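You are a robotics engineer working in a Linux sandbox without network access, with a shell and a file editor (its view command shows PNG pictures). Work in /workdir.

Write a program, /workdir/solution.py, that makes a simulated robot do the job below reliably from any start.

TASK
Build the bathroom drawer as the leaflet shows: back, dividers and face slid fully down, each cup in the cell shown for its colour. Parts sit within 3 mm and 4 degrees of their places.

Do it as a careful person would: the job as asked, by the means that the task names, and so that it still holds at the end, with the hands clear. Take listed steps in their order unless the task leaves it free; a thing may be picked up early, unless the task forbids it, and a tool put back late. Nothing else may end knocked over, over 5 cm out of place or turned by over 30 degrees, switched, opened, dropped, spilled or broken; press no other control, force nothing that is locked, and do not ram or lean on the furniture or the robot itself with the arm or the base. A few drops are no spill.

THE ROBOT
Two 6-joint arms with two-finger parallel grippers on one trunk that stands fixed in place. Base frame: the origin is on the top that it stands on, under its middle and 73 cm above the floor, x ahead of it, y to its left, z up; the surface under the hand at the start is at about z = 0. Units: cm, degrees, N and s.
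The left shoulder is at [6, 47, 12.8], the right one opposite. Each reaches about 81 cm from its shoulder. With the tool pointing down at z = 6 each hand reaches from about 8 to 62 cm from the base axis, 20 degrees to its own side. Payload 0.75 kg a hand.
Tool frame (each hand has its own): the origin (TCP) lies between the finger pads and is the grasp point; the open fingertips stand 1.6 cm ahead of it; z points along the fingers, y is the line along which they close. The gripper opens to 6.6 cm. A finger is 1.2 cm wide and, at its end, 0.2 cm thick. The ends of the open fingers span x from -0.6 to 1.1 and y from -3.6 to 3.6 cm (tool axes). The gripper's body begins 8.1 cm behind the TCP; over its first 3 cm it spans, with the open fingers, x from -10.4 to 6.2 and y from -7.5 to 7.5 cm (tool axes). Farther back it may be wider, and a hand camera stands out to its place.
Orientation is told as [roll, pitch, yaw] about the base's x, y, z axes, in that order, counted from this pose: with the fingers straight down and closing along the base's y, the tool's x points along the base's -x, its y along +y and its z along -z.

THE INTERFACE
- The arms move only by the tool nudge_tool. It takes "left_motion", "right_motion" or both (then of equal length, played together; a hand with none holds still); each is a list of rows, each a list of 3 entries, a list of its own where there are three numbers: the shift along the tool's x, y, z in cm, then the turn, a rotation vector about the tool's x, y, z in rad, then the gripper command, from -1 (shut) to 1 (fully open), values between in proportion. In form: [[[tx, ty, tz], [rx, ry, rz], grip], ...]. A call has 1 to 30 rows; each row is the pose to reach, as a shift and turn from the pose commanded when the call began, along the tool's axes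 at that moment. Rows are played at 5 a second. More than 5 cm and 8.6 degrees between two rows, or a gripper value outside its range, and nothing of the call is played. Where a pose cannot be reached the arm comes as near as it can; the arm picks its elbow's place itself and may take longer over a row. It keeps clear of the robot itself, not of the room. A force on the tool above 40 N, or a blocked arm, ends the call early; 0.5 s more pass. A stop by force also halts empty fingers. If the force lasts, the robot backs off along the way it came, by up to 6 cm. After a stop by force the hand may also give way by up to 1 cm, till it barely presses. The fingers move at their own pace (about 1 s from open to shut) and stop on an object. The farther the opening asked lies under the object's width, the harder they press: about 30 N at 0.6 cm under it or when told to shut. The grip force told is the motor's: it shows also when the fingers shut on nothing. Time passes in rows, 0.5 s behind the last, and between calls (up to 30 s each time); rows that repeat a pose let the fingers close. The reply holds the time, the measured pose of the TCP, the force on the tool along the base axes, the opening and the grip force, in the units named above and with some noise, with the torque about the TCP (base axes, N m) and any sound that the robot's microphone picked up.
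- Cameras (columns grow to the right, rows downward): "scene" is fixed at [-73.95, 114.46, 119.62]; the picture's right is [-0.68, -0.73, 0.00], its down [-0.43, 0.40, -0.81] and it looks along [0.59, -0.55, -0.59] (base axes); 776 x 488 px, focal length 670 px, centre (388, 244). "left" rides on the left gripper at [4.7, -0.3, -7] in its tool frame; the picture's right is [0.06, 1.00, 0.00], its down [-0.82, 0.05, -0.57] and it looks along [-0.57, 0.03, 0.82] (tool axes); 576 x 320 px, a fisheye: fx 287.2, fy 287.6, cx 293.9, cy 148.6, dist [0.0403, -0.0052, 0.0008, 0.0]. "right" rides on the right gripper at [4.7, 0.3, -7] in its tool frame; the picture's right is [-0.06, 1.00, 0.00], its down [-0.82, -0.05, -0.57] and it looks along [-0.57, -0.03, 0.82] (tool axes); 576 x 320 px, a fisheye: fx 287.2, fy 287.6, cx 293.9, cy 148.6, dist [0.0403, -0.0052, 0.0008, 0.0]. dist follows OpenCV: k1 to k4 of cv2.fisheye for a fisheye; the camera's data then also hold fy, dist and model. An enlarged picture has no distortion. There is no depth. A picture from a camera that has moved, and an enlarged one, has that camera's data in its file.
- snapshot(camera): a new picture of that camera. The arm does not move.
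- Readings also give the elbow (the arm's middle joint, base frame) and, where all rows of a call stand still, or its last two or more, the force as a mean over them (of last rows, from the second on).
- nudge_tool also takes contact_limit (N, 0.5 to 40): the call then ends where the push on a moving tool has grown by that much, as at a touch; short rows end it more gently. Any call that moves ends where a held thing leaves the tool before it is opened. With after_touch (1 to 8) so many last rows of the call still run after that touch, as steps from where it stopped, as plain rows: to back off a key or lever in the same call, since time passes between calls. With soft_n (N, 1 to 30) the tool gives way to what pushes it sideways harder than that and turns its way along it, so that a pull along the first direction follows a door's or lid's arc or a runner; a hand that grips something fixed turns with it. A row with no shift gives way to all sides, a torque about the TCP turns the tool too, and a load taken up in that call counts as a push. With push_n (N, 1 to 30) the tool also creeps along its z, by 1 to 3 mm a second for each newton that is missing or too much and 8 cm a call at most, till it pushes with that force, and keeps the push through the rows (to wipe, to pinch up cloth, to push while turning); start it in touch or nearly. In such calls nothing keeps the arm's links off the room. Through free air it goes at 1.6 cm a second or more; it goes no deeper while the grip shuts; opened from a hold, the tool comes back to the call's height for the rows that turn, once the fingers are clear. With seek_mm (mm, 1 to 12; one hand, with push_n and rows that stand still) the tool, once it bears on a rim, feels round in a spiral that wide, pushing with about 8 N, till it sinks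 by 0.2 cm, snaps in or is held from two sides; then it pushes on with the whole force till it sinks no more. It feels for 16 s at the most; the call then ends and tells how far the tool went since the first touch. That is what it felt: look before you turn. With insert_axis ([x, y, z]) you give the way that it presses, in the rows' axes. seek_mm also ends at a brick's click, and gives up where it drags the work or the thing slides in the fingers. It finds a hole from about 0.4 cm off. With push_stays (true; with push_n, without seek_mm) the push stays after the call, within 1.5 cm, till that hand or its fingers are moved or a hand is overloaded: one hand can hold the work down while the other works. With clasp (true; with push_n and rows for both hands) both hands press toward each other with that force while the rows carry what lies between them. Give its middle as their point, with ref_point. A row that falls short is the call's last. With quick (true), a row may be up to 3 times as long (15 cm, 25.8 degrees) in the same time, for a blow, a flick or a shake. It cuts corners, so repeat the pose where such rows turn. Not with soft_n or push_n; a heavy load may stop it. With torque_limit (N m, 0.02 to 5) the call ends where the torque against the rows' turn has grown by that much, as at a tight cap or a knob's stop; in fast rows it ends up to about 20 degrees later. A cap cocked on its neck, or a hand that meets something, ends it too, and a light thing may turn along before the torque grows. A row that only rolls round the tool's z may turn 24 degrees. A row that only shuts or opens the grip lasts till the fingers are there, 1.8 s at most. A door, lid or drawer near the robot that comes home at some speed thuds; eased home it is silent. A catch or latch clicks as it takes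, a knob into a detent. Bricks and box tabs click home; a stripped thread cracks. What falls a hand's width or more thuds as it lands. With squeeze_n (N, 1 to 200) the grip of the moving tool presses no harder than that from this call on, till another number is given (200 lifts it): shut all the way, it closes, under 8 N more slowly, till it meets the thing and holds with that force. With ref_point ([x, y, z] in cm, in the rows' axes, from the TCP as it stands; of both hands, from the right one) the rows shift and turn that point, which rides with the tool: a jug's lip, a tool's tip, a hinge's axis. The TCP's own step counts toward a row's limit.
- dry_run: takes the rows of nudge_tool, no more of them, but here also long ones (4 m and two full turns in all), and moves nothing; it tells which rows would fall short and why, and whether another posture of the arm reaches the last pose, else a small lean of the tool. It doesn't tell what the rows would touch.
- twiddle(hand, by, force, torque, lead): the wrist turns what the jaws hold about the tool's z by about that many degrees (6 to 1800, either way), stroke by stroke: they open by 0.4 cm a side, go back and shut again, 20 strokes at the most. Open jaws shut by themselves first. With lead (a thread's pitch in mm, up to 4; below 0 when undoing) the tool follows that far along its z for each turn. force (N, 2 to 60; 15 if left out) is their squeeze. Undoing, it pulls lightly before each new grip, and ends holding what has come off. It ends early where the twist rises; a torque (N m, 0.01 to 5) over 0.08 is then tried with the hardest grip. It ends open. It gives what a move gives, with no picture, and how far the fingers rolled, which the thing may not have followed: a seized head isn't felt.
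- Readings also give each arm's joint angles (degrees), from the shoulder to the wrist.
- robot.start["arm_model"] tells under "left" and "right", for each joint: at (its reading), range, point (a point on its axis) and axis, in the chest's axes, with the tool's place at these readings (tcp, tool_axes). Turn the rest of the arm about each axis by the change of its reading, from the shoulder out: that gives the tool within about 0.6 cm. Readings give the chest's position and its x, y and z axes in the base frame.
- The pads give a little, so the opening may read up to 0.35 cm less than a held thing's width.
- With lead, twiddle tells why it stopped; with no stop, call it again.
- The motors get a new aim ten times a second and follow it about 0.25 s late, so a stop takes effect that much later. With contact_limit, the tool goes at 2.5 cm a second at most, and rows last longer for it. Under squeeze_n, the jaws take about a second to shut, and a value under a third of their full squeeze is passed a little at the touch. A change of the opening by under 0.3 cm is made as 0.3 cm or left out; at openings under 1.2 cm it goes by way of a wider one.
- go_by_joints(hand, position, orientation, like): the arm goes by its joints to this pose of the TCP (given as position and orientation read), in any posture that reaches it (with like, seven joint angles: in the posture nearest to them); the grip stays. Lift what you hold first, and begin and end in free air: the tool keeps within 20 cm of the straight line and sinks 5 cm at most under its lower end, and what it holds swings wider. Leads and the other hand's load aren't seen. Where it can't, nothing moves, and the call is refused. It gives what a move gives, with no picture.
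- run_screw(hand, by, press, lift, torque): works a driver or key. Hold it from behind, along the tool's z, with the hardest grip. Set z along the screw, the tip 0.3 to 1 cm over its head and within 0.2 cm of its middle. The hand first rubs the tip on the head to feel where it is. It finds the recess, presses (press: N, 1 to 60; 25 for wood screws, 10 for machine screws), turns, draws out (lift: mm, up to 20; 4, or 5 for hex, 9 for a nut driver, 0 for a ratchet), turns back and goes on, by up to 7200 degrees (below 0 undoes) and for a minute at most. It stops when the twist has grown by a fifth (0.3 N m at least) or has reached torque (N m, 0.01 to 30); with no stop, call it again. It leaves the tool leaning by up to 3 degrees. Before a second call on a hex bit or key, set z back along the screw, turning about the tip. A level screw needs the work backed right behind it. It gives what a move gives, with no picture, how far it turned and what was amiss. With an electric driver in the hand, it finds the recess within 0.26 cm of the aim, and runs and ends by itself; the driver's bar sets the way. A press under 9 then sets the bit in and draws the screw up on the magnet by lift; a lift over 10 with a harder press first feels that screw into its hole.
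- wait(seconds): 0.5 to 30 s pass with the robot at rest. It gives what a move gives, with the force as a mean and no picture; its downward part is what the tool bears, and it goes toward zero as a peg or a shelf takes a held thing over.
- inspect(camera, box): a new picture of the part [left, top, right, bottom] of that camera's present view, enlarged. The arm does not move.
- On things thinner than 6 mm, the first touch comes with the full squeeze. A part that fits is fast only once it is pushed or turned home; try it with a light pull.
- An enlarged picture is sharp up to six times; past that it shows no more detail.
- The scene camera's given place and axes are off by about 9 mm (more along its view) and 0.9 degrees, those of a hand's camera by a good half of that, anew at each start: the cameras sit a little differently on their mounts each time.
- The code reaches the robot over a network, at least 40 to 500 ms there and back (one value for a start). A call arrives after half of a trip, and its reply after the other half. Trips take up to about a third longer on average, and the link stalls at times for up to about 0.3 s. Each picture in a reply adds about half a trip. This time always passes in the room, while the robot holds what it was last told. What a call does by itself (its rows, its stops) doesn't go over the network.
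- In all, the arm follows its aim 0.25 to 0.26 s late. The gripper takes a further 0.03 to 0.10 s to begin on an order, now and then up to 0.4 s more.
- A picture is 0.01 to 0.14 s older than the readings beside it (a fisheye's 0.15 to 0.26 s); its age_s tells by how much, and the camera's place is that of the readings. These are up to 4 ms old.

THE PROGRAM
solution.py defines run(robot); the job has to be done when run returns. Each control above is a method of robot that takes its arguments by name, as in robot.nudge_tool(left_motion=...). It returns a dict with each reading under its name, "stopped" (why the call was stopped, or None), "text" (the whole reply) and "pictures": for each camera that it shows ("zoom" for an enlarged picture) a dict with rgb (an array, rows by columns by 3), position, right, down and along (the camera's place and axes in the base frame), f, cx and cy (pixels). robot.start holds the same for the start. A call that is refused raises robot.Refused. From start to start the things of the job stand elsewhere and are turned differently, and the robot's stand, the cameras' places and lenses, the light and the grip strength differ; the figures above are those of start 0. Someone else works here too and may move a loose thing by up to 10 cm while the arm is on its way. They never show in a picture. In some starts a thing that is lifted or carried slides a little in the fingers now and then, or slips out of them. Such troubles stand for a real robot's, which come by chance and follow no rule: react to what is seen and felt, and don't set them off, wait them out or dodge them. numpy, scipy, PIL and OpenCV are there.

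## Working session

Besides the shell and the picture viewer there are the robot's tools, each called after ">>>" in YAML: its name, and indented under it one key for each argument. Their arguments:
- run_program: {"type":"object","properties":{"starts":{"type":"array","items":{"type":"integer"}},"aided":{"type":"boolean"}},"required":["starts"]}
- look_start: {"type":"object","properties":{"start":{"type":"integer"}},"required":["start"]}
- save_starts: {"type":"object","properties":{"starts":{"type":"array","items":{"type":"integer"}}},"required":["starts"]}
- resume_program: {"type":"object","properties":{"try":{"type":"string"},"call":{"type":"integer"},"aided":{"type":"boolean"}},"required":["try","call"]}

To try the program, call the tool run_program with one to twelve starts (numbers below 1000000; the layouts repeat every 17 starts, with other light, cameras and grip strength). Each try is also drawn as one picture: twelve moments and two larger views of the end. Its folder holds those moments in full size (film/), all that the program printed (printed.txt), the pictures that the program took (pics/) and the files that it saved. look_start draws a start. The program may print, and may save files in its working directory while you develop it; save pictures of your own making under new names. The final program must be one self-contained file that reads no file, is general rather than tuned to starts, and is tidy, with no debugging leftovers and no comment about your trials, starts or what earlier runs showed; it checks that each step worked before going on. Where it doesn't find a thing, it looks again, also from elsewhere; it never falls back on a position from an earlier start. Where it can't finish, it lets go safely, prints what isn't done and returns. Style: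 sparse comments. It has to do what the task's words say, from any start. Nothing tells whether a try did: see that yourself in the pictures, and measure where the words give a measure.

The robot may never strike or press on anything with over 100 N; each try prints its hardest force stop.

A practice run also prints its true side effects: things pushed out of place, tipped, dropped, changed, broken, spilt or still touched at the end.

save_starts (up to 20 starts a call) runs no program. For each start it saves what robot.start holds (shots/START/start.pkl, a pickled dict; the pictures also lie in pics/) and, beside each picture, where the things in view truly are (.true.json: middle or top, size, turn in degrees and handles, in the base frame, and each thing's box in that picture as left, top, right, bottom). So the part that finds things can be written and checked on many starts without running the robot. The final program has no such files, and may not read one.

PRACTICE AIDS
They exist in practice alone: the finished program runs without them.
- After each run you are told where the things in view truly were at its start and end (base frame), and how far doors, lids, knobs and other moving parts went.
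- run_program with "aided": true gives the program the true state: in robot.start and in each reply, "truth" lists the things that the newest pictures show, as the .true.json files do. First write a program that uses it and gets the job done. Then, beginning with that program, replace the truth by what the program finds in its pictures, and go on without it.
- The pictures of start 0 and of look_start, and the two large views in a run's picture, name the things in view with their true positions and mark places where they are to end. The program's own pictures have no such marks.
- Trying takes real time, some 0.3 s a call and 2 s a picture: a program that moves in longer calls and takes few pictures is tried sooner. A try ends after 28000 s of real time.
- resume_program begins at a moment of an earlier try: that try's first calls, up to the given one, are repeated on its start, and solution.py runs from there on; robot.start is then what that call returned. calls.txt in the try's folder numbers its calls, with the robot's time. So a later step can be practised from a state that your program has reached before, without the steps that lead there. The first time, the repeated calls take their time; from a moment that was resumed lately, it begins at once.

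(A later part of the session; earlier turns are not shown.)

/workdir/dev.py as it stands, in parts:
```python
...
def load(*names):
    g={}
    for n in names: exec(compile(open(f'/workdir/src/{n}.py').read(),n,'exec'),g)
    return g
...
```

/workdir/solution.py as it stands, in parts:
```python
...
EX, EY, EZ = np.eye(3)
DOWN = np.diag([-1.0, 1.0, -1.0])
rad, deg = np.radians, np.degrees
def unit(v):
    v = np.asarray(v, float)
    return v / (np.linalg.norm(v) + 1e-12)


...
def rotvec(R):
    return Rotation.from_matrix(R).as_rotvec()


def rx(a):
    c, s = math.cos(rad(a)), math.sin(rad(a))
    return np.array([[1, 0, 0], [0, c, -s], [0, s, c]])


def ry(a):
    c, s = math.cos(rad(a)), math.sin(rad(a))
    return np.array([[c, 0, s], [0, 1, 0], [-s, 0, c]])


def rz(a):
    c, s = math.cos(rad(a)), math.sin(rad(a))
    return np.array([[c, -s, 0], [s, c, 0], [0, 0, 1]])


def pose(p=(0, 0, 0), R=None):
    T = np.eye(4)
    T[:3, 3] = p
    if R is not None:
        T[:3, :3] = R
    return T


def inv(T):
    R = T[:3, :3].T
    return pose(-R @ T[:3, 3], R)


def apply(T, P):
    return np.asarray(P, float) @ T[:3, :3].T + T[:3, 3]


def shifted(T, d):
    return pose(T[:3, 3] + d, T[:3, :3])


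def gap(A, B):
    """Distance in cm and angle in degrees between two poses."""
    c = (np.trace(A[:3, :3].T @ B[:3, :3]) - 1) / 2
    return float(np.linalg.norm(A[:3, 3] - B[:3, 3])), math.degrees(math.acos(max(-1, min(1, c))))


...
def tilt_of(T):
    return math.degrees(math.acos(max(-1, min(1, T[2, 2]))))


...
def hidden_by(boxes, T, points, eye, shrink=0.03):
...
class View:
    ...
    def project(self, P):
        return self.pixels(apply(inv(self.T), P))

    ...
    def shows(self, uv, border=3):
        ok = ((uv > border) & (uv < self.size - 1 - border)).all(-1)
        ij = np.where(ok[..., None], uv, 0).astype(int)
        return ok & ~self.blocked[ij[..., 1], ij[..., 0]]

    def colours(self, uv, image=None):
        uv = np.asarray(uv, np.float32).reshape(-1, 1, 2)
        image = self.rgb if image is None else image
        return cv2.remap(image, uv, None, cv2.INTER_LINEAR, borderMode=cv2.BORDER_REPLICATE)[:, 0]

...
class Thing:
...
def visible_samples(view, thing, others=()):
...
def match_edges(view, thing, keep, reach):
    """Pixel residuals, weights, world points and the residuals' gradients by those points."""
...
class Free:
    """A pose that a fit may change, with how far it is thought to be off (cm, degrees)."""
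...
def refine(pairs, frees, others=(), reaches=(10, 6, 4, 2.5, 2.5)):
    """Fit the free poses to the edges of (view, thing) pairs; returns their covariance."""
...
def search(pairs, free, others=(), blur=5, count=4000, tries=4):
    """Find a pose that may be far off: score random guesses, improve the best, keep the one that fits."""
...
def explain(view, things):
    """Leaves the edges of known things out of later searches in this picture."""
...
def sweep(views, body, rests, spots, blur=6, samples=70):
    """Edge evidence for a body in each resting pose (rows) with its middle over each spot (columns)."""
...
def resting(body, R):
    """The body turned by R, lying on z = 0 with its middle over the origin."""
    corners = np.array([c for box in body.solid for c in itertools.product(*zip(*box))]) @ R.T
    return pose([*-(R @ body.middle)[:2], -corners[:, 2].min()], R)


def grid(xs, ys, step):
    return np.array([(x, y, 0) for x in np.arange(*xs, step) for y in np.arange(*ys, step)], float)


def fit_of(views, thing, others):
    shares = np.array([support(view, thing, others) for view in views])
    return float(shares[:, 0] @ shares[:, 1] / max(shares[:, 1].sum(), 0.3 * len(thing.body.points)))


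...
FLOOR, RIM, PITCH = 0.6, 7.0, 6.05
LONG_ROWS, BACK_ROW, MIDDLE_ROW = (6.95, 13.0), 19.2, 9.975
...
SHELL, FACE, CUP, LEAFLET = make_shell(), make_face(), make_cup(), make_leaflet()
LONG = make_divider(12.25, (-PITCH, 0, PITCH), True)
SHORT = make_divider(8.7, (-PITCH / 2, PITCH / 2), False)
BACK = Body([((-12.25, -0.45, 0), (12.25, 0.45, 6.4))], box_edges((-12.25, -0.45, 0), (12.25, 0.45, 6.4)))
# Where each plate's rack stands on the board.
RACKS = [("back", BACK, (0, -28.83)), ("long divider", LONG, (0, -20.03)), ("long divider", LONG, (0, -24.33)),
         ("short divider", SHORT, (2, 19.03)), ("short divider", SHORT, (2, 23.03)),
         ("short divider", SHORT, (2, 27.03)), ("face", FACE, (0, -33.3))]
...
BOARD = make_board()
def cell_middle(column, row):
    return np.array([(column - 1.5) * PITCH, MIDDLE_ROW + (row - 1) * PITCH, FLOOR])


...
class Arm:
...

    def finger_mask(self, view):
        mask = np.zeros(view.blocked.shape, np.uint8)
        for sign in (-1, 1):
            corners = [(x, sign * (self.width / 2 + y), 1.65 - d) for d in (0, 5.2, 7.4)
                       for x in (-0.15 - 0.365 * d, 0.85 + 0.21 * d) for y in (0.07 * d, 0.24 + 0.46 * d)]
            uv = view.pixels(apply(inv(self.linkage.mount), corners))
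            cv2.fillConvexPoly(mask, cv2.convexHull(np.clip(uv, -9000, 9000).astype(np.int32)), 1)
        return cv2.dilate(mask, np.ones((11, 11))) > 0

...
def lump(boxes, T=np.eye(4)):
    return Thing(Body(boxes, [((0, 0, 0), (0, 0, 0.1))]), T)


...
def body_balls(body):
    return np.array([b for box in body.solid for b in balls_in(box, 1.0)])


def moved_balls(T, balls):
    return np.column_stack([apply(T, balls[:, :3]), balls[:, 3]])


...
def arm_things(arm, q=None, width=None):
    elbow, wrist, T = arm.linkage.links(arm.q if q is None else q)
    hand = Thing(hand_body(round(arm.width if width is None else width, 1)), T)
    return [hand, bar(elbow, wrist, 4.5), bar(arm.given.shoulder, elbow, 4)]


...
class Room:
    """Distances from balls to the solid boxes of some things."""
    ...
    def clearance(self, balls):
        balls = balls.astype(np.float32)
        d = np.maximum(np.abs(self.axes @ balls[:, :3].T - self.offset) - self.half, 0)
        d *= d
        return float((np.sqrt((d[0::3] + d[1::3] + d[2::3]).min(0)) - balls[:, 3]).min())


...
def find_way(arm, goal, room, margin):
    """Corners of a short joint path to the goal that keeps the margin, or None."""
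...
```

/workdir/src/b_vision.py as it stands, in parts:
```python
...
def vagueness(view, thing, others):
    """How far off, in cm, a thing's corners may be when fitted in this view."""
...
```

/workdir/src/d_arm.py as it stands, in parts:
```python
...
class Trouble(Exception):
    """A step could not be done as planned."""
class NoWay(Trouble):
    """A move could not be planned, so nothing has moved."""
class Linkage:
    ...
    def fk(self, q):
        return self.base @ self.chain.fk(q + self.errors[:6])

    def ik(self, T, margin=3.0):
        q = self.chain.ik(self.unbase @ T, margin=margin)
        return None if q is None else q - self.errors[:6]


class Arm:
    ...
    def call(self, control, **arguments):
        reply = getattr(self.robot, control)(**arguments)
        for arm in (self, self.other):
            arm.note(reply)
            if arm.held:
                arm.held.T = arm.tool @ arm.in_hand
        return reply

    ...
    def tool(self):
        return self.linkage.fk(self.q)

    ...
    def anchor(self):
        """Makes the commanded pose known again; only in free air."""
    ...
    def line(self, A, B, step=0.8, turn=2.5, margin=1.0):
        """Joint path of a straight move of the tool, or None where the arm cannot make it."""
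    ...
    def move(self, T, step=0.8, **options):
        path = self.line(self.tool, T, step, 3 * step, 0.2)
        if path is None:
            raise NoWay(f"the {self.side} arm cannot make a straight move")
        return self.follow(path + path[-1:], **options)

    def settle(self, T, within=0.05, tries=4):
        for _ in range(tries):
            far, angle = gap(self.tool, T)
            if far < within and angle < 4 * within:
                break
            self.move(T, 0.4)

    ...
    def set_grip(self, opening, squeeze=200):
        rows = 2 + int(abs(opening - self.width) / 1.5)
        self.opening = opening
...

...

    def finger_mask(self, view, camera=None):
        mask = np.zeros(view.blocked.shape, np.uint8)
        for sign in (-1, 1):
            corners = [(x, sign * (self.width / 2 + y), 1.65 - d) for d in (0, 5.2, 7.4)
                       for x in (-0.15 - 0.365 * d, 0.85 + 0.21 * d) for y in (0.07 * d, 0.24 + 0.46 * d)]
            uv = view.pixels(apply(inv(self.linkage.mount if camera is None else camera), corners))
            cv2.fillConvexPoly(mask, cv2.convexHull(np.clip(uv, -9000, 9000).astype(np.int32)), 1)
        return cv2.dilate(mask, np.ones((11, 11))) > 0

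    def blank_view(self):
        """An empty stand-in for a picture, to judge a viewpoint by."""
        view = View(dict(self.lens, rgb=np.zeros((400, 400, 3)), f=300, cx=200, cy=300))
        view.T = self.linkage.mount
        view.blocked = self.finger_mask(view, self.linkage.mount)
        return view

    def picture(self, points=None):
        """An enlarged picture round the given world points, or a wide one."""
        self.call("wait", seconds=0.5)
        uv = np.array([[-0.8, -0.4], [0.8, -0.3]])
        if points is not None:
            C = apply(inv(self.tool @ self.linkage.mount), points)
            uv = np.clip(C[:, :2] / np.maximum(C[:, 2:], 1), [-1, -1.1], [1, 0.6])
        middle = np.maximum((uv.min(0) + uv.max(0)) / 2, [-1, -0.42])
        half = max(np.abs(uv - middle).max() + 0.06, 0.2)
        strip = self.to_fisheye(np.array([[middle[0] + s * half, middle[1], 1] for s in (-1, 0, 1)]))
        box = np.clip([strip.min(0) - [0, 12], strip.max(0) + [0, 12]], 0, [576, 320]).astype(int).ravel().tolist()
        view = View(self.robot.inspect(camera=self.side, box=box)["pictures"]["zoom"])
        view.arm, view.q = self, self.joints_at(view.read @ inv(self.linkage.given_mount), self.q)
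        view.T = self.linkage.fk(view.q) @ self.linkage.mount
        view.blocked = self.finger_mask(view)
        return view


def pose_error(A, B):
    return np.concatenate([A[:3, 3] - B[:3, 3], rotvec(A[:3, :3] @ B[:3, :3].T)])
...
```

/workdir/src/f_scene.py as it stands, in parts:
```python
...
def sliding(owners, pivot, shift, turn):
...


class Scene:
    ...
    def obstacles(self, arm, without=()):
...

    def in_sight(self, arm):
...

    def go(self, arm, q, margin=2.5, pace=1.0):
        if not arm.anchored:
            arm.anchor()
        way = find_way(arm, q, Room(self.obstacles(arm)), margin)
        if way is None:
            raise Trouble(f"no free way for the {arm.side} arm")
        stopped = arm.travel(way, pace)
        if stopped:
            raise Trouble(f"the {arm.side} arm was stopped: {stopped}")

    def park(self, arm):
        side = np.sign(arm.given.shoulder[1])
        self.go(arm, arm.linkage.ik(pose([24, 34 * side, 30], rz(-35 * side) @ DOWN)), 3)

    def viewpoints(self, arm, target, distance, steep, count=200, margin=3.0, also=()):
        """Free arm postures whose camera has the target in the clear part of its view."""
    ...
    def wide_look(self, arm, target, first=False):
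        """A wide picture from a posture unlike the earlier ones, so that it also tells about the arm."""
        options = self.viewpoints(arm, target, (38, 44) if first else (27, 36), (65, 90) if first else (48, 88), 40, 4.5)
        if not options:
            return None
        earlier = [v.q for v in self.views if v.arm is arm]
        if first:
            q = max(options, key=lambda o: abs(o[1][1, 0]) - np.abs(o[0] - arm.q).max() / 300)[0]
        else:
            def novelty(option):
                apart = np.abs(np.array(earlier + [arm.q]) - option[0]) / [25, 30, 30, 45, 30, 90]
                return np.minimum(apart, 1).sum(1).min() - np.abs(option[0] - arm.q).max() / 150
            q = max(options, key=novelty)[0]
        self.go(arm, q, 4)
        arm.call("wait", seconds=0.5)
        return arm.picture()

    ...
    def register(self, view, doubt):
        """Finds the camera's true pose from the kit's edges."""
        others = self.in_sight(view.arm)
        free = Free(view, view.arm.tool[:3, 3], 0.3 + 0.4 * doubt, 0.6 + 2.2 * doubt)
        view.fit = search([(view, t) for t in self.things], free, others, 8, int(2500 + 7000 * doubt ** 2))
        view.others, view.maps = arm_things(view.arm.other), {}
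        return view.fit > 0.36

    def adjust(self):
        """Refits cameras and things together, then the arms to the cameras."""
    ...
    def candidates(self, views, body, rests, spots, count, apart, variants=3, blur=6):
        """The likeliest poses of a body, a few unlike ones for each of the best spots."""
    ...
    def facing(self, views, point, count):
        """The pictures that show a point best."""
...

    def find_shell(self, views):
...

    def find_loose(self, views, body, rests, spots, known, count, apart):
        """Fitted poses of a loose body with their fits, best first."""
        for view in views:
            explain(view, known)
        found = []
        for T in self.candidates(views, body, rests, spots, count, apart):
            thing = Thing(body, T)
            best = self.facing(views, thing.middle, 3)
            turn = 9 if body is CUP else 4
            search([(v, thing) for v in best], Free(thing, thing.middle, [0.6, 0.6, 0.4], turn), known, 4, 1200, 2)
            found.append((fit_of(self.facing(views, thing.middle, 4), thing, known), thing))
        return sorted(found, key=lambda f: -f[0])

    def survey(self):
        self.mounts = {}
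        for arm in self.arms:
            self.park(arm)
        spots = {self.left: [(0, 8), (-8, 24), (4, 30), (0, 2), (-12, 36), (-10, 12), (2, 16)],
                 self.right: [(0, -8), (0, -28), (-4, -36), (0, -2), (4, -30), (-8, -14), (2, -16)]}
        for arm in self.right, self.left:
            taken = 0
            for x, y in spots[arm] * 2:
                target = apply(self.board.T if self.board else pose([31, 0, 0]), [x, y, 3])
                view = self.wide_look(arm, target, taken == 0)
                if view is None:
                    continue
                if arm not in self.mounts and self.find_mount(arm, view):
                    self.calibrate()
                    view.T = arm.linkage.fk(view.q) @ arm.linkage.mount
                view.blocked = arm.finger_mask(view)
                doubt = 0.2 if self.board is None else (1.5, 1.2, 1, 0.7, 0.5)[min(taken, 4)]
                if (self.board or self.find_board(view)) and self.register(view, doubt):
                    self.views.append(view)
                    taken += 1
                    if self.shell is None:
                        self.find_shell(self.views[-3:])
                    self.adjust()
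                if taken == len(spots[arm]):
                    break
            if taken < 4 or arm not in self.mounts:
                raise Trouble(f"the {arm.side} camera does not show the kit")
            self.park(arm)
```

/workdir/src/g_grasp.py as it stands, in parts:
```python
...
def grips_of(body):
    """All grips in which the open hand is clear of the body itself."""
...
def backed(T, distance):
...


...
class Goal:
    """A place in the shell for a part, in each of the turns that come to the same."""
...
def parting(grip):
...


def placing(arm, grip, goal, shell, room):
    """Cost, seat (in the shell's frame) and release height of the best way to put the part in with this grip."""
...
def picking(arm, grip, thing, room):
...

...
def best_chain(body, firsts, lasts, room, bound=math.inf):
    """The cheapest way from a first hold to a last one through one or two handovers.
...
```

```bash
cd /workdir && python - <<'E'
p='src/d_arm.py'; s=open(p).read()
s=s.replace("def finger_mask(self, view, camera=None):","def finger_mask(self, view):").replace("inv(self.linkage.mount if camera is None else camera)","inv(self.linkage.mount)")
s=s.replace('''        view.T = self.linkage.mount
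        view.blocked = self.finger_mask(view, self.linkage.mount)
''','''        view.blocked = self.finger_mask(view)
''')
s=s.replace('''        view.blocked = self.finger_mask(view)
        return view


def pose_error''','''        view.blocked, view.others = self.finger_mask(view), arm_things(self.other)
        return view


def pose_error''')
open(p,'w').write(s)

p='src/f_scene.py'; s=open(p).read()
s=s.replace('''raise Trouble(f"no free way for the {arm.side} arm")''','''raise NoWay(f"no free way for the {arm.side} arm")''')
s=s.replace('''        if not arm.anchored:
            arm.anchor()
        way = find_way(arm, q, Room(self.obstacles(arm)), margin)
''','''        if not arm.anchored:
            arm.anchor()
        way = None if q is None else find_way(arm, q, Room(self.obstacles(arm)), margin)
''')
s=s.replace('''        self.go(arm, arm.linkage.ik(pose([24, 34 * side, 30], rz(-35 * side) @ DOWN)), 3)
''','''        q = arm.linkage.ik(pose([20, 38 * side, 30], rz(-35 * side) @ DOWN))
        if np.abs(q - arm.q).max() > 4:
            self.go(arm, q, 3)
''')
s=s.replace('''        self.go(arm, q, 4)
        arm.call("wait", seconds=0.5)
''','''        self.go(arm, q, 4)
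''')
s=s.replace('''        view.others, view.maps = arm_things(view.arm.other), {}
''','''        view.maps = {}
''')
a=s.index('    def find_loose'); b=s.index('    def survey')
s=s[:a]+s[b:]
s+='''        if not self.find_shell(self.views):
            raise Trouble("the drawer shell was not found")
        for view in self.views:
            view.T = view.arm.linkage.fk(view.q) @ view.arm.linkage.mount
        self.adjust()
'''
open(p,'w').write(s)
E
cat > src/h_find.py <<'E'


# ---------------------------------------------------------------- finding loose things

def resting_poses(body):
    if body is CUP:
        turns = [rz(a) for a in range(0, 90, 15)] + [rz(a) @ ry(88) for a in range(0, 360, 15)]
    elif body is FACE:
        turns = [rz(a) @ rx(t) for a in range(0, 360, 6) for t in (0, 65, 80, 105, 124, -90)]
    else:
        turns = [rz(a) @ rx(t) for a in range(0, 180, 6) for t in (0, 180, 90, -90, 70, -70, 110, -110)]
    return [resting(body, R) for R in turns]


def look_alikes(thing):
    """Poses that fill the same space as the thing's own but differ from it."""
    body = thing.body
    if body is CUP:
        turns = [np.eye(3), rx(180), rx(90), rx(-90), ry(90), ry(-90)]
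    else:
        turns = [np.eye(3)] if body is BACK else [np.eye(3), ry(180)]
    middle = body.middle if body is CUP else body.solid[0].mean(0)
    return [thing.T @ pose(middle - R @ middle, R) for R in turns]


def tealness(colours):
    r, g, b = np.asarray(colours, float).T + 8
    return np.log((g + b) / (2 * r))


CUP_WALLS = np.array([rz(a) @ (x, y, z) for a in range(0, 360, 90) for x in (2.1, 2.6) for y in (-1, 0, 1) for z in (3.5, 4.5, 5.4)])
CELLS = list(itertools.product(range(4), range(3)))


class Finder(Scene):
    def sighted(self, arm, things):
        return arm.picture(np.vstack([apply(t.T, t.body.corners) for t in things]))

    def go_to_best(self, arm, options):
        for q, _ in options[:5]:
            try:
                self.go(arm, q, 2.5)
                return True
            except NoWay:
                continue
        return False

    def vantages(self, arm, things, also=()):
        """Postures from which the camera tells most about the poses of some things, best first."""
        blank, others = arm.blank_view(), self.in_sight(arm)
        size = max(np.linalg.norm(t.body.high - t.body.low) for t in things)
        options = self.viewpoints(arm, things[0].middle, (14 + 0.25 * size, 23 + 0.4 * size), (20, 85), 70, 3, also)

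        def doubt(option):
            blank.T = option[1]
            return sum(vagueness(blank, t, others) for t in things) * (1 + np.abs(option[0] - arm.q).max() / 500)
        return sorted(options, key=doubt)

    def nearer_first(self, point):
        return sorted(self.arms, key=lambda arm: np.linalg.norm(point - arm.given.shoulder - (0, 0, 0)))

    def view_thing(self, thing):
        """A close picture of a thing by whichever free hand can take one."""
        for arm in self.nearer_first(thing.middle):
            if not arm.held:
                if not arm.other.held:
                    self.park(arm.other)
                if self.go_to_best(arm, self.vantages(arm, [thing])):
                    return self.sighted(arm, [thing])
        raise NoWay(f"no camera can be brought to the {thing.name}")

    def view_spot(self, point, count, steep=(45, 88)):
        """Wide pictures of a spot from different sides."""
        views = []
        for arm in self.nearer_first(point):
            if arm.held:
                continue
            if not arm.other.held:
                self.park(arm.other)
            options = self.viewpoints(arm, point, (26, 36), steep, 40, 4)
            while options and len(views) < count:
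                options.sort(key=lambda o: -min([np.linalg.norm(o[1][:3, 3] - v.T[:3, 3]) for v in views] + [30]) - o[1][2, 3] / 4)
                if not self.go_to_best(arm, options):
                    break
                views.append(arm.picture())
            if len(views) == count:
                break
        return views

    def refit(self, views, thing, shift=0.4, turn=3.0, poses=None):
        """Fits a loose thing to the pictures, from its pose or the best of several; returns how well it fits."""
        others, results = [t for t in self.things if t is not thing] + views[0].others, []
        for T in poses or [thing.T]:
            thing.T = T
            search([(v, thing) for v in views], Free(thing, thing.middle, [shift, shift, 0.6 * shift], turn), others, 6, 1500, 3)
            results.append((fit_of(views, thing, others), thing.T))
        fit, thing.T = max(results, key=lambda r: r[0])
        dbg(views, [thing], others, f"refit {thing.name} " + " ".join(f"{r[0]:.2f}" for r in results))  #D
        return fit

    def find_loose(self, views, body, spots, known, count, apart):
        """Fitted poses of a loose body that lie clear of known things, with their fits, best first."""
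        for view in views:
            explain(view, known)
        found, room = [], Room([t for t in known if t.body is not BOARD] + [self.stands])
        for T in self.candidates(views, body, resting_poses(body), spots, count, apart):
            thing = Thing(body, T)
            best = self.facing(views, thing.middle, 3)
            turn = 9 if body is CUP else 4
            search([(v, thing) for v in best], Free(thing, thing.middle, [0.6, 0.6, 0.4], turn), known, 4, 1200, 2)
            if room.clearance(moved_balls(thing.T, body_balls(body))) > -1:
                found.append((fit_of(self.facing(views, thing.middle, 4), thing, known), thing))
        for view in views:
            explain(view, [])
        return sorted(found, key=lambda f: -f[0])

    def examine(self, thing):
        """Looks closely at a loose thing; tells whether it is there."""
        view = self.view_thing(thing)
        before = thing.T
        if self.refit([view], thing, 0.5, 7 if thing.body is CUP else 2, look_alikes(thing)) < 0.55:
            thing.T = before
            return False
        if thing.body is CUP:
            points = apply(thing.T, CUP_WALLS)
            seen = view.shows(view.project(points))
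            for other in self.things:
                seen &= ~hidden_by(other.body.boxes, other.T, points, view.T[:3, 3])
            if seen.sum() < 4:
                return False
            thing.colour = "teal" if np.median(tealness(view.colours(view.project(points[seen])))) > 0.35 else "white"
            print("  cup", thing.colour, np.median(tealness(view.colours(view.project(points[seen])))).round(2), thing.middle.round(1))  #D
        return True

    def discover(self, views, body, name, spots, wanted):
        """Adds up to so many things of a kind that the pictures suggest and a close look confirms."""
        found, tried = [], []
        for fit, thing in self.find_loose(views, body, spots, self.things, wanted + 3, 4 if body is CUP else 3):
            if fit > 0.42 and all(np.linalg.norm(thing.middle - t.middle) > 4 for t in tried):
                thing.name = name
                tried.append(thing)
        self.things += tried
        for thing in tried:
            if len(found) < wanted and self.examine(thing):
                found.append(thing)
            else:
                self.things.remove(thing)
        return found

    def seek(self, body, name, near, wanted=1, views=()):
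        """Looks for things of a kind, first round a spot and then all over the top."""
        step, found = 0.8 if body is CUP else 1.2, []
        further = sorted(([x, y, 2] for x in (20, 36) for y in range(-44, 45, 22)), key=lambda p: np.linalg.norm(p - near))
        for k, spot in enumerate([near] * (1 + bool(views)) + further):
            old = k == 0 and views
            reach = 30 if old and body is CUP else 16
            spots = grid((max(spot[0] - reach, 3), min(spot[0] + reach, 52)), (spot[1] - reach, spot[1] + reach), step)
            pictures = self.facing(views, near, 7 if body is CUP else 4) if old else self.view_spot(np.array(spot, float), 2)
            if pictures:
                found += self.discover(pictures, body, name, spots, wanted - len(found))
            if len(found) == wanted:
                break
        return found

    def find_leaflet(self):
        R = ry(-60) @ rz(-90)
        rests = [pose([*-(rz(a) @ R @ LEAFLET.middle)[:2], 0.33], rz(a) @ R) for a in range(-15, 16, 3)]
        spots, views = grid((48, 68), (-50, 60), 0.8), list(self.views)
        for y in (None, 32, 20, 44, 0, -20, -40):
            if y is not None:
                views = self.view_spot(np.array([50.0, y, 8]), 2, (25, 55))
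            for view in views:
                explain(view, self.things)
            scores = sweep(views, LEAFLET, rests, spots, 6, 120)
            k, n = np.unravel_index(scores.argmax(), scores.shape)
            leaflet = Thing(LEAFLET, shifted(rests[k], spots[n]), "leaflet")
            best = sorted(views, key=lambda v: -len(visible_samples(v, leaflet, self.things)))[:4]
            fit = search([(v, leaflet) for v in best], sliding(leaflet, leaflet.middle, 0.6, 2), self.things, 4, 600)
            print("  leaflet", y, round(fit, 2), leaflet.T[:3, 3].round(1))  #D
            if fit > 0.48:
                pattern = self.read_leaflet(leaflet)
                if pattern:
                    self.things.append(leaflet)
                    return pattern
        raise Trouble("the leaflet could not be read")

    def read_leaflet(self, leaflet):
        """The colour that the drawing from above shows for each cell that takes a cup."""
        cells = np.array([(11.95 + 1.985 * column, 5 + 1.985 * row, 0) for column, row in CELLS])
        middle = apply(leaflet.T, cells.mean(0))
        arm = self.nearer_first(middle)[0]
        self.park(arm.other)
        options = self.viewpoints(arm, middle, (22, 30), (25, 60), 60, 3)
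        if not self.go_to_best(arm, sorted(options, key=lambda o: -unit(o[1][:3, 3] - middle) @ leaflet.T[:3, 2])):
            return None
        view = arm.picture(apply(leaflet.T, [(4, -1, 0), (23, -1, 0), (4, 16, 0), (23, 16, 0)]))
        fit = search([(view, leaflet)], Free(leaflet, middle, 0.4, 1), self.things, 6, 2500)
        patch = np.array([(x, y, 0) for x in (-0.35, 0, 0.35) for y in (-0.35, 0, 0.35)])
        uv = view.project(apply(leaflet.T, cells[:, None] + patch))
        shades = np.median(tealness(view.colours(uv)).reshape(len(CELLS), -1), 1)
        order = np.argsort(-shades)
        steps = -np.diff(shades[order])
        dbg([view], [leaflet], self.things, f"leaflet {fit:.2f} {shades[order].round(2)}")  #D
        if fit < 0.5 or not view.shows(uv).all() or min(steps[1], steps[3]) < 2 * max(steps[0], steps[2], 0.06):
            return None
        return {CELLS[k]: colour for k, colour in zip(order, ("teal", "teal", "white", "white"))}

    def take_stock(self):
        """Finds every part of the kit and reads where the cups go."""
        self.survey()
        checkpoint(self, "surveyed")  #D
        self.find_parts()

    def find_parts(self):
        self.pattern = self.find_leaflet()
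        self.unseen = [lump([((8, -70, 0), (70, 70, 9))])]
        for thing in [t for t in self.things if t.body in (BACK, LONG, SHORT, FACE)]:
            if fit_of(self.views, thing, self.things) < (0.55 if thing.body is FACE else 0.3):
                self.things.remove(thing)
                self.seek(thing.body, thing.name, thing.middle, 1, self.views)
        self.seek(CUP, "cup", apply(self.board.T, [-5, 26, 3]), 4, self.views)
        self.unseen = []
E
cat > src/i_job.py <<'E'


# ---------------------------------------------------------------- building the drawer

def squared(grip, in_hand):
    """A part's pose in the hand once the pads have centred it and turned it flat between them."""
    D = in_hand @ grip.T
    return pose(D[:3, 3] * (1, 0, 1), ry(deg(math.atan2(D[0, 2], D[2, 2])))) @ inv(grip.T)


class Job(Finder):
    def goals(self):
        goals = [Goal("back", BACK, (0, BACK_ROW, FLOOR), (0, 180), RIM - FLOOR)]
        goals += [Goal("long divider", LONG, (0, y, FLOOR), (0, 180), RIM - FLOOR) for y in LONG_ROWS[::-1]]
        goals += [Goal("short divider", SHORT, (x, MIDDLE_ROW, FLOOR), (90, 270), RIM - FLOOR) for x in (0, -PITCH, PITCH)]
        for (column, row), colour in sorted(self.pattern.items(), key=lambda c: -abs(c[0][0] - 1.5) - abs(c[0][1] - 1)):
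            goals.append(Goal(colour + " cup", CUP, cell_middle(column, row), range(0, 360, 90), RIM - FLOOR, colour))
        return goals + [Goal("face", FACE, (0, 0, 0), (0,), RIM)]

    @property
    def drawer(self):
        return [self.shell] + [t for t in self.things if t.goal]

    def plan(self, goal, thing):
        """Cost and holds of the best way to bring a thing to its goal."""
        room = Room([self.stands] + [t for t in self.things if t is not thing])
        holds = list(itertools.product(self.arms, grips_of(goal.body)))
        firsts = {hold: picking(*hold, thing, room) for hold in holds}
        lasts = {hold: placing(*hold, goal, self.shell, room)[0] for hold in holds}
        direct = min(holds, key=lambda hold: firsts[hold] + lasts[hold])
        best = firsts[direct] + lasts[direct], [direct + (None,)]
        if best[0] > HANDOVER + 2:
            usable = [[(cost, *hold) for hold, cost in costs.items() if cost < math.inf] for costs in (firsts, lasts)]
            chain = best_chain(goal.body, *usable, room, best[0])
            best = chain if chain[1] else best
        return best

    def close_on(self, arm, grip, thing):
        """Brings the open hand from in front of a thing into its grip and shuts it."""
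        T = thing.T @ grip.T
        arm.move(backed(T, 3.2))
        arm.settle(backed(T, 3.2), 0.08)
        stopped = arm.move(T, 0.5, contact_limit=12)
        print("  closing in", stopped, np.round(gap(arm.tool, T), 2), arm.force)  #D
        if stopped:
            arm.move(backed(arm.tool, 4), touching=True)
            raise Trouble(f"the hand met something on its way to the {thing.name}")
        arm.settle(T, 0.06)
        arm.set_grip(0, 12 if thing.body is CUP else 200)
        print("  gripped", arm.width, grip.width, np.round(gap(arm.tool, T), 2), arm.force)  #D
        if not grip.width - 0.45 < arm.width < grip.width + 0.4:
            arm.set_grip(grip.opening)
            arm.move(backed(arm.tool, 5))
            raise Trouble(f"the {thing.name} is not in the fingers")
        arm.held, arm.in_hand, arm.grip = thing, squared(grip, inv(arm.tool) @ thing.T), grip

    def let_go(self, arm, opening):
        arm.held = None
        arm.set_grip(opening)
        arm.move(backed(arm.tool, 4))

    def pick(self, arm, grip, thing):
        self.park(arm.other)
        self.go(arm, arm.linkage.ik(backed(thing.T @ grip.T, 6)), 1.5)
        arm.set_grip(grip.opening)
        if self.refit([self.sighted(arm, [thing])], thing, 0.15, 0.7) < 0.4:
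            raise Trouble(f"the {thing.name} is not where it was")
        self.close_on(arm, grip, thing)
        for height in (8, 6, 4):
            if arm.line(arm.tool, shifted(arm.tool, height * EZ)):
                stopped = arm.move(shifted(arm.tool, height * EZ), 0.7)
                print("  lifted", stopped, arm.width, arm.force)  #D
                break

    def measure(self, arm, with_drawer=True):
        """Finds how the part sits in the hand, and where the drawer is, by both cameras."""
        part, drawer = arm.held, self.drawer
        far = self.sighted(arm.other, [part] + [self.shell] * with_drawer)
        views = [far] + ([self.sighted(arm, [part])] if with_drawer else [])
        others = self.things + far.others
        axes = arm.tool[:3, :3]
        before = self.shell.T, part.T  #D
        if with_drawer:
            search([(v, t) for v in views for t in drawer], sliding(drawer, self.shell.middle, 0.25, 0.8), others, 5, 500, 2)
        search([(far, part)], Free(part, arm.tool[:3, 3], [0.3, 0.1, 0.3], [1, 4, 1], axes), others, 6, 2000, 3)
        frees = [Free(v, v.arm.tool[:3, 3], 0.08, 0.2) for v in views] + [Free(part, arm.tool[:3, 3], 0.3, 2, axes)]
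        frees += [sliding(drawer, self.shell.middle, 0.3, 1)] * with_drawer
        refine([(v, t) for v in views for t in [part, self.board] + drawer * with_drawer], frees, others, (4, 2.5, 2.5))
        arm.in_hand = inv(arm.tool) @ part.T
        fits = fit_of([far], part, others), fit_of(views, self.shell, others)
        dbg(views, [part] + drawer, others, f"measure {fits[0]:.2f} {fits[1]:.2f} shell moved {delta(before[0], self.shell.T)} slid {delta(arm.tool, part.T @ inv(before[1]) @ arm.tool)} in shell {delta(self.shell.T @ getattr(arm, 'seat', np.eye(4)), part.T)}")  #D
        return fits[0]

    def hand_over(self, giver, grip, meeting_pose):
        taker, part = giver.other, giver.held
        self.go(giver, giver.linkage.ik(meeting_pose @ inv(giver.in_hand)), 2)
        self.go_to_best(taker, self.vantages(taker, [part]))
        self.measure(giver, False)
        taker.set_grip(grip.opening)
        self.go(taker, taker.linkage.ik(backed(part.T @ grip.T, 6)), 1.5)
        self.close_on(taker, grip, part)
        self.let_go(giver, giver.grip.opening)
        self.park(giver)

    def put_in(self, arm, goal):
        part, grip = arm.held, arm.grip
        room = Room([self.stands] + [t for t in self.things if t is not part])
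        _, seat, release = placing(arm, grip, goal, self.shell, room)
        arm.seat = seat  #D

        def tool_at(up, ahead=0.0):
            return self.shell.T @ shifted(seat, (0, -ahead, up)) @ inv(arm.in_hand)

        self.go(arm, arm.linkage.ik(tool_at(goal.lift + 1.5)), 1.2)
        swept = [t for T in (tool_at(release), backed(tool_at(release), 4)) for t in arm_things(arm, arm.linkage.ik(T, 0))]
        self.go_to_best(arm.other, self.vantages(arm.other, [part, self.shell], swept))
        if part.body is FACE:
            way = [(goal.lift + 0.5, 0.5), (6, 0.4), (6, -0.03), (4, 0)]
        else:
            way = [(goal.lift + 0.4, 0), (goal.lift - 1.0, 0)] + [(3.7, 0)] * (part.body is SHORT)
        for up, ahead in way:
            self.measure(arm)
            free = up > goal.lift or ahead > 0
            stopped = arm.move(tool_at(up, ahead), 0.35, touching=not free)
            if free:
                arm.settle(tool_at(up, ahead), 0.03)
            print("  stage", up, stopped, delta(tool_at(up, ahead) @ arm.in_hand, part.T), arm.force)  #D
        self.measure(arm)
        stopped = arm.move(tool_at(release - 0.15), 0.4, touching=True, contact_limit=25)
        print("  down", stopped, delta(tool_at(release) @ arm.in_hand, part.T), arm.force)  #D
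        self.measure(arm)
        self.let_go(arm, parting(grip))
        part.T, part.goal = self.shell.T @ seat, goal
        view = self.sighted(arm.other, [self.shell])
        self.refit([view], part, 0.1, 1)
        print("  seated", delta(self.shell.T @ seat, part.T))  #D
        part.T = self.shell.T @ seat
        self.park(arm.other)

    def fit_part(self, goal):
        parts = [t for t in self.things if t.body is goal.body and t.colour == goal.colour and not t.goal]
        (cost, steps), thing = min(((self.plan(goal, t), t) for t in parts), key=lambda p: p[0][0])
        if cost == math.inf:
            raise Trouble(f"no way was found to bring the {goal.name} to its place")
        print(goal.name, round(cost, 1), [(a.side, g.T[:3, 3].round(1).tolist(), round(180 - tilt_of(g.T))) for a, g, _ in steps])  #D
        self.examine(thing)
        self.pick(*steps[0][:2], thing)
        for arm, grip, meeting_pose in steps[1:]:
            self.hand_over(arm.other, grip, meeting_pose)
        self.put_in(steps[-1][0], goal)

    def build(self):
        for k, goal in enumerate(self.goals()):
            if k < sum(bool(t.goal) for t in self.things):  #D
                continue  #D
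            checkpoint(self, goal.name)  #D
            self.fit_part(goal)
        for arm in self.arms:
            self.park(arm)


def run(robot):
    job = Job(robot)
    job.take_stock()
    job.build()
E
cat > exp/harness.py <<'E'


# ---- development harness: records every call, saves overlays and checkpoints
import pickle, time as _time, json as _json, os as _os, traceback as _tb
class Recorder:
    def __init__(s, robot):
        s._r=robot; s.start=robot.start; s.Refused=robot.Refused; s.log=[]; s.t0=_time.time(); s.first=0; s.clock=0
    def __getattr__(s,name):
        def f(**kw):
            try: r=getattr(s._r,name)(**kw)
            except s.Refused as e:
                s.log.append((name,kw,e.args)); print('REFUSED',name,str(e)[:150]); raise
            q=dict(r); q['pictures']={k:{a:(b if a!='rgb' else cv2.imencode('.png',b,[cv2.IMWRITE_PNG_COMPRESSION,1])[1]) for a,b in p.items()} for k,p in (r.get('pictures') or {}).items()}
            s.clock=r.get('clock',s.clock)
            if r.get('stopped'): print('  STOP',len(s.log)+s.first,name,str(r['stopped'])[:160])
            odd={k:v for k,v in r.items() if 'sound' in k or 'hear' in k}
            if odd: print('  SOUND',len(s.log)+s.first,odd)
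            s.log.append((name,kw,q)); return r
        return f
    def save(s,extra=None): pickle.dump((s.start,s.log,extra),open('rec.pkl','wb'))
def delta(A,B):
    D=inv(A)@B; return '['+' '.join(f'{10*v:.1f}' for v in D[:3,3])+'mm '+' '.join(f'{v:.1f}' for v in deg(rotvec(D[:3,:3])))+'d]'
_N=[0]
def dbg(views,things,others,label):
    ims=[]
    for view in views:
        im=np.ascontiguousarray(view.rgb[...,::-1])
        for t in things:
            keep=visible_samples(view,t,others)
            if len(keep)<3: continue
            off,w,P,G=match_edges(view,t,keep,2.5)
            for p,o,ww in zip(view.project(P),off,w):
                cv2.circle(im,(int(round(p[0]*4)),int(round(p[1]*4))),4,(0,255,0) if ww>0 and abs(o)<1.2 else (0,0,255),-1,cv2.LINE_AA,2)
        ims.append(im)
    _N[0]+=1; im=np.hstack(ims); cv2.putText(im,f'{_N[0]} '+label[:40],(4,16),0,0.55,(255,255,0),1,cv2.LINE_AA)
    _os.makedirs('d',exist_ok=True); cv2.imwrite(f'd/{_N[0]:03d}.jpg',im); print(f'  #{_N[0]}',label)
_CONST=dict(SHELL=SHELL,FACE=FACE,CUP=CUP,LEAFLET=LEAFLET,LONG=LONG,SHORT=SHORT,BACK=BACK,BOARD=BOARD)
class _P(pickle.Pickler):
    def persistent_id(s,o):
        if isinstance(o,Recorder): return 'robot'
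        if isinstance(o,type) and globals().get(o.__name__) is o and not o.__module__.startswith(('scipy','numpy')): return 'class:'+o.__name__
        for k,v in _CONST.items():
            if o is v: return k
class _U(pickle.Unpickler):
    def persistent_load(s,k): return REC if k=='robot' else globals()[k.replace('class:','')]
def checkpoint(job,name):
    n=len(REC.log)+REC.first; print(f'== call {n} t={REC.clock} {name}')
    keep=job.views
    if name!='surveyed': job.views=[]
    for v in job.views: v.maps={}
    with open(f'ck{n}.pkl','wb') as f: _P(f).dump((name,job))
    job.views=keep
_run=run
def run(robot):
    global REC
    np.set_printoptions(precision=2,suppress=True,linewidth=170)
    REC=Recorder(robot)
    try:
        if robot.start.get('clock',0)>1:
            folder,n=open('/workdir/resume.txt').read().split(); REC.first=int(n)
            name,job=_U(open(f'/workdir/runs/{folder}/ck{n}.pkl','rb')).load()
            if name=='surveyed': job.find_parts()
            job.build()
        else: _run(REC)
    except Exception: print(_tb.format_exc()[-900:])
    finally:
        REC.save(); print('calls',len(REC.log),'pics',sum(c[0]=='inspect' for c in REC.log),'t',REC.clock,'real',round(_time.time()-REC.t0),'cpu',round(_time.process_time()))
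E
cat > build.py <<'E'
import sys,glob
parts=sorted(glob.glob('/workdir/src/*.py'))
args=sys.argv[1:]
text=''.join(open(p).read() for p in parts+[f'/workdir/exp/{a}.py' for a in args])
if not args: text=''.join(l for l in text.splitlines(True) if not l.rstrip().endswith('#D'))
open('/workdir/solution.py','w').write(text)
E
python build.py harness && python -c "import solution" && python -m pyflakes solution.py 2>&1 | head
```

```text
python3.13: No module named pyflakes
```

>>> run_program:
  starts: [11,9]

```text
start 11: the program ran to its end; ended at 740 s after 383 calls; force stops 2, the hardest at 42 N; side effects: none; picture: runs/009_start11/film.png
truly, at the start (base frame, cm): drawer shell middle [33.6, 4.0, 4.7], turned -90.0 degrees; drawer back middle [31.5, -24.8, 4.4], turned 0.0 degrees; long divider middle [31.5, -16.0, 3.5], turned 0.0 degrees; long divider middle [31.5, -20.3, 3.5], turned 0.0 degrees; short divider middle [33.5, 23.0, 3.5], turned 0.0 degrees; short divider middle [33.5, 27.0, 3.5], turned 0.0 degrees; short divider middle [33.5, 31.0, 3.5], turned 0.0 degrees; square cup middle [14.3, 10.7, 3.8], turned -77.0 degrees; square cup middle [35.3, 38.5, 4.3], turned -90.0 degrees; square cup middle [42.9, 38.5, 4.3], turned -90.0 degrees; square cup middle [26.3, 48.4, 2.5], turned -75.0 degrees; bathroom drawer face middle [31.5, -31.3, 6.0], turned 0.0 degrees; drawer kit board middle [31.5, 4.0, 1.4], turned -90.0 degrees; leaflet middle [56.8, 42.0, 13.3], turned -90.0 degrees
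truly, at the end (base frame, cm): drawer shell middle [31.3, -4.4, 4.7], turned -73.0 degrees; drawer back middle [40.0, -1.7, 5.0], turned -73.0 degrees; long divider middle [34.1, -3.5, 4.1], turned 107.0 degrees; long divider middle [28.3, -5.3, 7.0], turned 107.0 degrees; short divider middle [28.4, 2.8, 5.3], turned 17.0 degrees; short divider middle [33.2, 16.9, 1.5], turned 5.0 degrees; short divider middle [22.0, 10.0, 3.4], turned 23.0 degrees; square cup middle [14.2, 10.8, 3.8], turned -78.0 degrees; square cup middle [35.3, 38.5, 4.3], turned -90.0 degrees; square cup middle [42.9, 38.5, 4.3], turned -90.0 degrees; square cup middle [26.3, 48.4, 2.5], turned -75.0 degrees; bathroom drawer face middle [31.5, -31.3, 6.0], turned 0.0 degrees; drawer kit board middle [31.5, 4.0, 1.4], turned -90.0 degrees
 0.62
  #44 refit short divider 0.86
  closing in None [0.07 0.26] [-0.1 -0.7  1.9]
  gripped 0.52 0.6 [0.34 0.87] [ 2.3 -3.2  0.1]
  lifted None 0.52 [-0.7 -1.2 -2.4]
  #45 measure 0.82 0.13 shell moved [0.7 -1.4 -0.0mm 0.0 0.0 -0.4d] slid [0.7 -0.2 -1.2mm -0.1 -1.0 0.2d] in shell [0.0 -0.9 81.8mm -0.2 0.6 0.7d]
  stage 6.800000000000001 None [2.2 -0.8 6.5mm -1.1 -0.4 0.4d] [ 4.4 -4.3 16.6]
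  #46 measure 0.85 0.12 shell moved [-2.2 -0.8 0.0mm 0.0 -0.0 -0.2d] slid [2.3 0.2 -1.3mm -0.4 -7.8 -0.3d] in shell [0.2 -3.1 75.8mm -1.8 7.5 0.9d]
  stage 5.4 None [1.1 -2.9 10.2mm -1.6 -0.6 -0.0d] [ 5.3 -8.9 21.8]
  #47 measure 0.82 0.11 shell moved [0.3 0.2 -0.0mm -0.0 -0.0 -0.1d] slid [7.6 0.3 -10.3mm 0.8 -8.3 -0.3d] in shell [-0.4 -1.8 75.9mm -0.9 7.7 0.6d]
  stage 3.7 None [-0.3 -3.2 14.5mm -0.9 -0.7 -0.5d] [ 0.7 -1.6 37.4]
  #48 measure 0.27 0.10 shell moved [1.9 2.5 -0.0mm -0.0 0.0 -0.5d] slid [-0.2 -0.2 2.5mm 1.1 -1.2 -0.8d] in shell [-1.9 -0.1 48.9mm -0.5 0.5 1.3d]
  STOP 369 nudge_tool stopped in row 6 (left hand): the force on the tool passed its limit at 42 N (the readings are from after the stop); the commanded pose is now the measured one
  down stopped in row 6 (left hand): the force on the tool passed its limit at 42 N (the readings are from after the stop); the commanded pose is now the measured one [-1.4 -4.8 49.1mm -2.0 -0.5 0.7d] [0.1 0.1 1.1]
  #49 measure 0.26 0.13 shell moved [0.7 0.3 0.0mm 0.0 0.0 0.0d] slid [1.1 -1.0 -1.1mm 0.2 1.0 1.2d] in shell [-0.6 -3.0 51.7mm -1.2 -1.7 -0.3d]
  #50 refit short divider 0.17
  seated [-0.3 -1.1 -0.4mm 0.2 -0.2 -0.3d]
== call 379 t=732.4 teal cup
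teal cup 1.1 [('left', [0.2, 0.0, 5.9], 12)]
  #51 refit cup 0.58 0.46 0.36 0.51 0.39 0.59
  cup teal 0.41 [13.7 11.3  4.2]
Traceback (most recent call last):
  File "solution.py", line 1949, in run
    else: _run(REC)
          ~~~~^^^^^
  File "solution.py", line 1885, in run
    job.build()
    ~~~~~~~~~^^
  File "solution.py", line 1877, in build
    self.fit_part(goal)
    ~~~~~~~~~~~~~^^^^^^
  File "solution.py", line 1867, in fit_part
    self.pick(*steps[0][:2], thing)
    ~~~~~~~~~^^^^^^^^^^^^^^^^^^^^^^
  File "solution.py", line 1784, in pick
    self.go(arm, arm.linkage.ik(backed(thing.T @ grip.T, 6)), 1.5)
    ~~~~~~~^^^^^^^^^^^^^^^^^^^^^^^^^^^^^^^^^^^^^^^^^^^^^^^^^^^^^^^
  File "solution.py", line 1102, in go
    raise NoWay(f"no free way for the {arm.side} arm")
<run_path>.NoWay: no free way for the left arm

calls 383 pics 92 t 739.6 real 914 cpu 157

start 9: the program ran to its end; ended at 792 s after 398 calls; force stops 0; side effects: none; picture: runs/009_start9/film.png
truly, at the start (base frame, cm): drawer shell middle [22.6, 3.4, 4.7], turned 118.0 degrees; drawer back middle [31.5, -24.8, 4.4], turned 0.0 degrees; long divider middle [31.5, -16.0, 3.5], turned 0.0 degrees; long divider middle [31.5, -20.3, 3.5], turned 0.0 degrees; short divider middle [33.5, 23.0, 3.5], turned 0.0 degrees; short divider middle [33.5, 27.0, 3.5], turned 0.0 degrees; short divider middle [33.5, 31.0, 3.5], turned 0.0 degrees; square cup middle [18.2, 38.5, 4.3], turned -138.0 degrees; square cup middle [17.4, 27.7, 4.3], turned -129.0 degrees; square cup middle [35.4, 40.9, 4.3], turned -64.0 degrees; square cup middle [27.7, 38.5, 4.3], turned -90.0 degrees; bathroom drawer face middle [27.1, -34.5, 6.0], turned 2.0 degrees; leaflet middle [56.8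, 42.0, 13.3], turned -90.0 degrees
truly, at the end (base frame, cm): drawer shell middle [22.7, 3.4, 4.7], turned 119.0 degrees; drawer back middle [14.6, -0.9, 5.0], turned 118.0 degrees; long divider middle [20.1, 1.9, 4.1], turned 119.0 degrees; long divider middle [25.3, 4.9, 4.1], turned 119.0 degrees; short divider middle [22.7, 3.6, 6.2], turned -152.0 degrees; short divider middle [25.6, -1.9, 4.1], turned -150.0 degrees; short divider middle [19.8, 8.9, 6.2], turned -152.0 degrees; square cup middle [18.2, 38.5, 4.3], turned -138.0 degrees; square cup middle [17.4, 27.7, 4.3], turned -129.0 degrees; square cup middle [35.4, 40.9, 4.3], turned -64.0 degrees; square cup middle [27.7, 38.5, 4.3], turned -90.0 degrees; bathroom drawer face middle [27.1, -34.4, 6.0], turned 2.0 degrees; leaflet middle [56.8, 42.0, 13.3], turned -90.0 degrees; drawer kit board middle [31.5, 4.0, 1.4], turned -90.0 degrees
 0.67
  #45 refit short divider 0.77
  closing in None [0.12 0.63] [0.8 0.5 1.8]
  gripped 0.53 0.6 [0.13 0.5 ] [-2.3  0.7 -0.3]
  lifted None 0.51 [-0.3  0.2 -2.2]
  #46 measure 0.86 0.77 shell moved [-0.6 -0.3 -0.0mm -0.0 0.0 -0.1d] slid [-3.9 -0.8 -0.6mm -0.3 0.1 -0.1d] in shell [-2.3 0.8 78.3mm -0.4 0.0 0.1d]
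  stage 6.800000000000001 None [-0.0 0.6 -1.0mm 0.1 -0.0 -0.2d] [ 0.2 -5.  -0.2]
  #47 measure 0.81 0.81 shell moved [-0.0 0.1 -0.0mm -0.0 0.0 0.0d] slid [0.9 -1.2 -1.2mm -0.3 0.3 -0.2d] in shell [0.8 1.2 68.1mm -0.2 -0.3 -0.1d]
  stage 5.4 None [0.1 -1.3 -1.1mm -0.2 -0.2 0.5d] [ 0.4 -1.   1. ]
  #48 measure 0.85 0.81 shell moved [-0.0 0.0 -0.0mm -0.0 0.0 0.0d] slid [-0.4 0.5 0.4mm 0.5 -0.3 0.2d] in shell [-0.4 -1.8 51.9mm 0.2 0.2 0.2d]
  stage 3.7 None [-0.2 -1.6 -1.5mm 0.0 -0.3 -0.1d] [-1.3 -1.2  0.6]
  #49 measure 0.85 0.81 shell moved [0.4 -0.1 -0.0mm -0.0 0.0 0.1d] slid [0.4 0.0 -0.1mm -0.1 0.3 -0.2d] in shell [0.4 -1.7 35.2mm -0.2 -0.6 0.1d]
  STOP 384 nudge_tool stopped in row 9 (left hand): the force on the tool changed by as much as was asked; the commanded pose now lies on the row's line, as far along as the tool got
  down stopped in row 9 (left hand): the force on the tool changed by as much as was asked; the commanded pose now lies on the row's line, as far along as the tool got [1.0 -0.6 22.2mm 0.7 -0.6 0.4d] [ 0.7 -0.8 -0.7]
  #50 measure 0.85 0.77 shell moved [-0.3 0.1 -0.0mm -0.0 0.0 -0.1d] slid [-0.6 -0.3 -0.2mm -1.0 1.8 0.2d] in shell [1.4 -1.1 22.4mm -0.3 -2.5 0.3d]
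  #51 refit short divider 0.24
  seated [-0.5 0.6 -0.1mm -0.2 0.6 0.9d]
== call 394 t=784.4 teal cup
teal cup 1.2 [('left', [-0.2, 0.0, 5.9], 12)]
  #52 refit cup 0.65 0.62 0.67 0.45 0.51 0.53
  cup teal 0.96 [27.4 38.8  4.6]
Traceback (most recent call last):
  File "solution.py", line 1949, in run
    else: _run(REC)
          ~~~~^^^^^
  File "solution.py", line 1885, in run
    job.build()
    ~~~~~~~~~^^
  File "solution.py", line 1877, in build
    self.fit_part(goal)
    ~~~~~~~~~~~~~^^^^^^
  File "solution.py", line 1867, in fit_part
    self.pick(*steps[0][:2], thing)
    ~~~~~~~~~^^^^^^^^^^^^^^^^^^^^^^
  File "solution.py", line 1784, in pick
    self.go(arm, arm.linkage.ik(backed(thing.T @ grip.T, 6)), 1.5)
    ~~~~~~~^^^^^^^^^^^^^^^^^^^^^^^^^^^^^^^^^^^^^^^^^^^^^^^^^^^^^^^
  File "solution.py", line 1102, in go
    raise NoWay(f"no free way for the {arm.side} arm")
<run_path>.NoWay: no free way for the left arm

calls 398 pics 93 t 792.1 real 908 cpu 170
```

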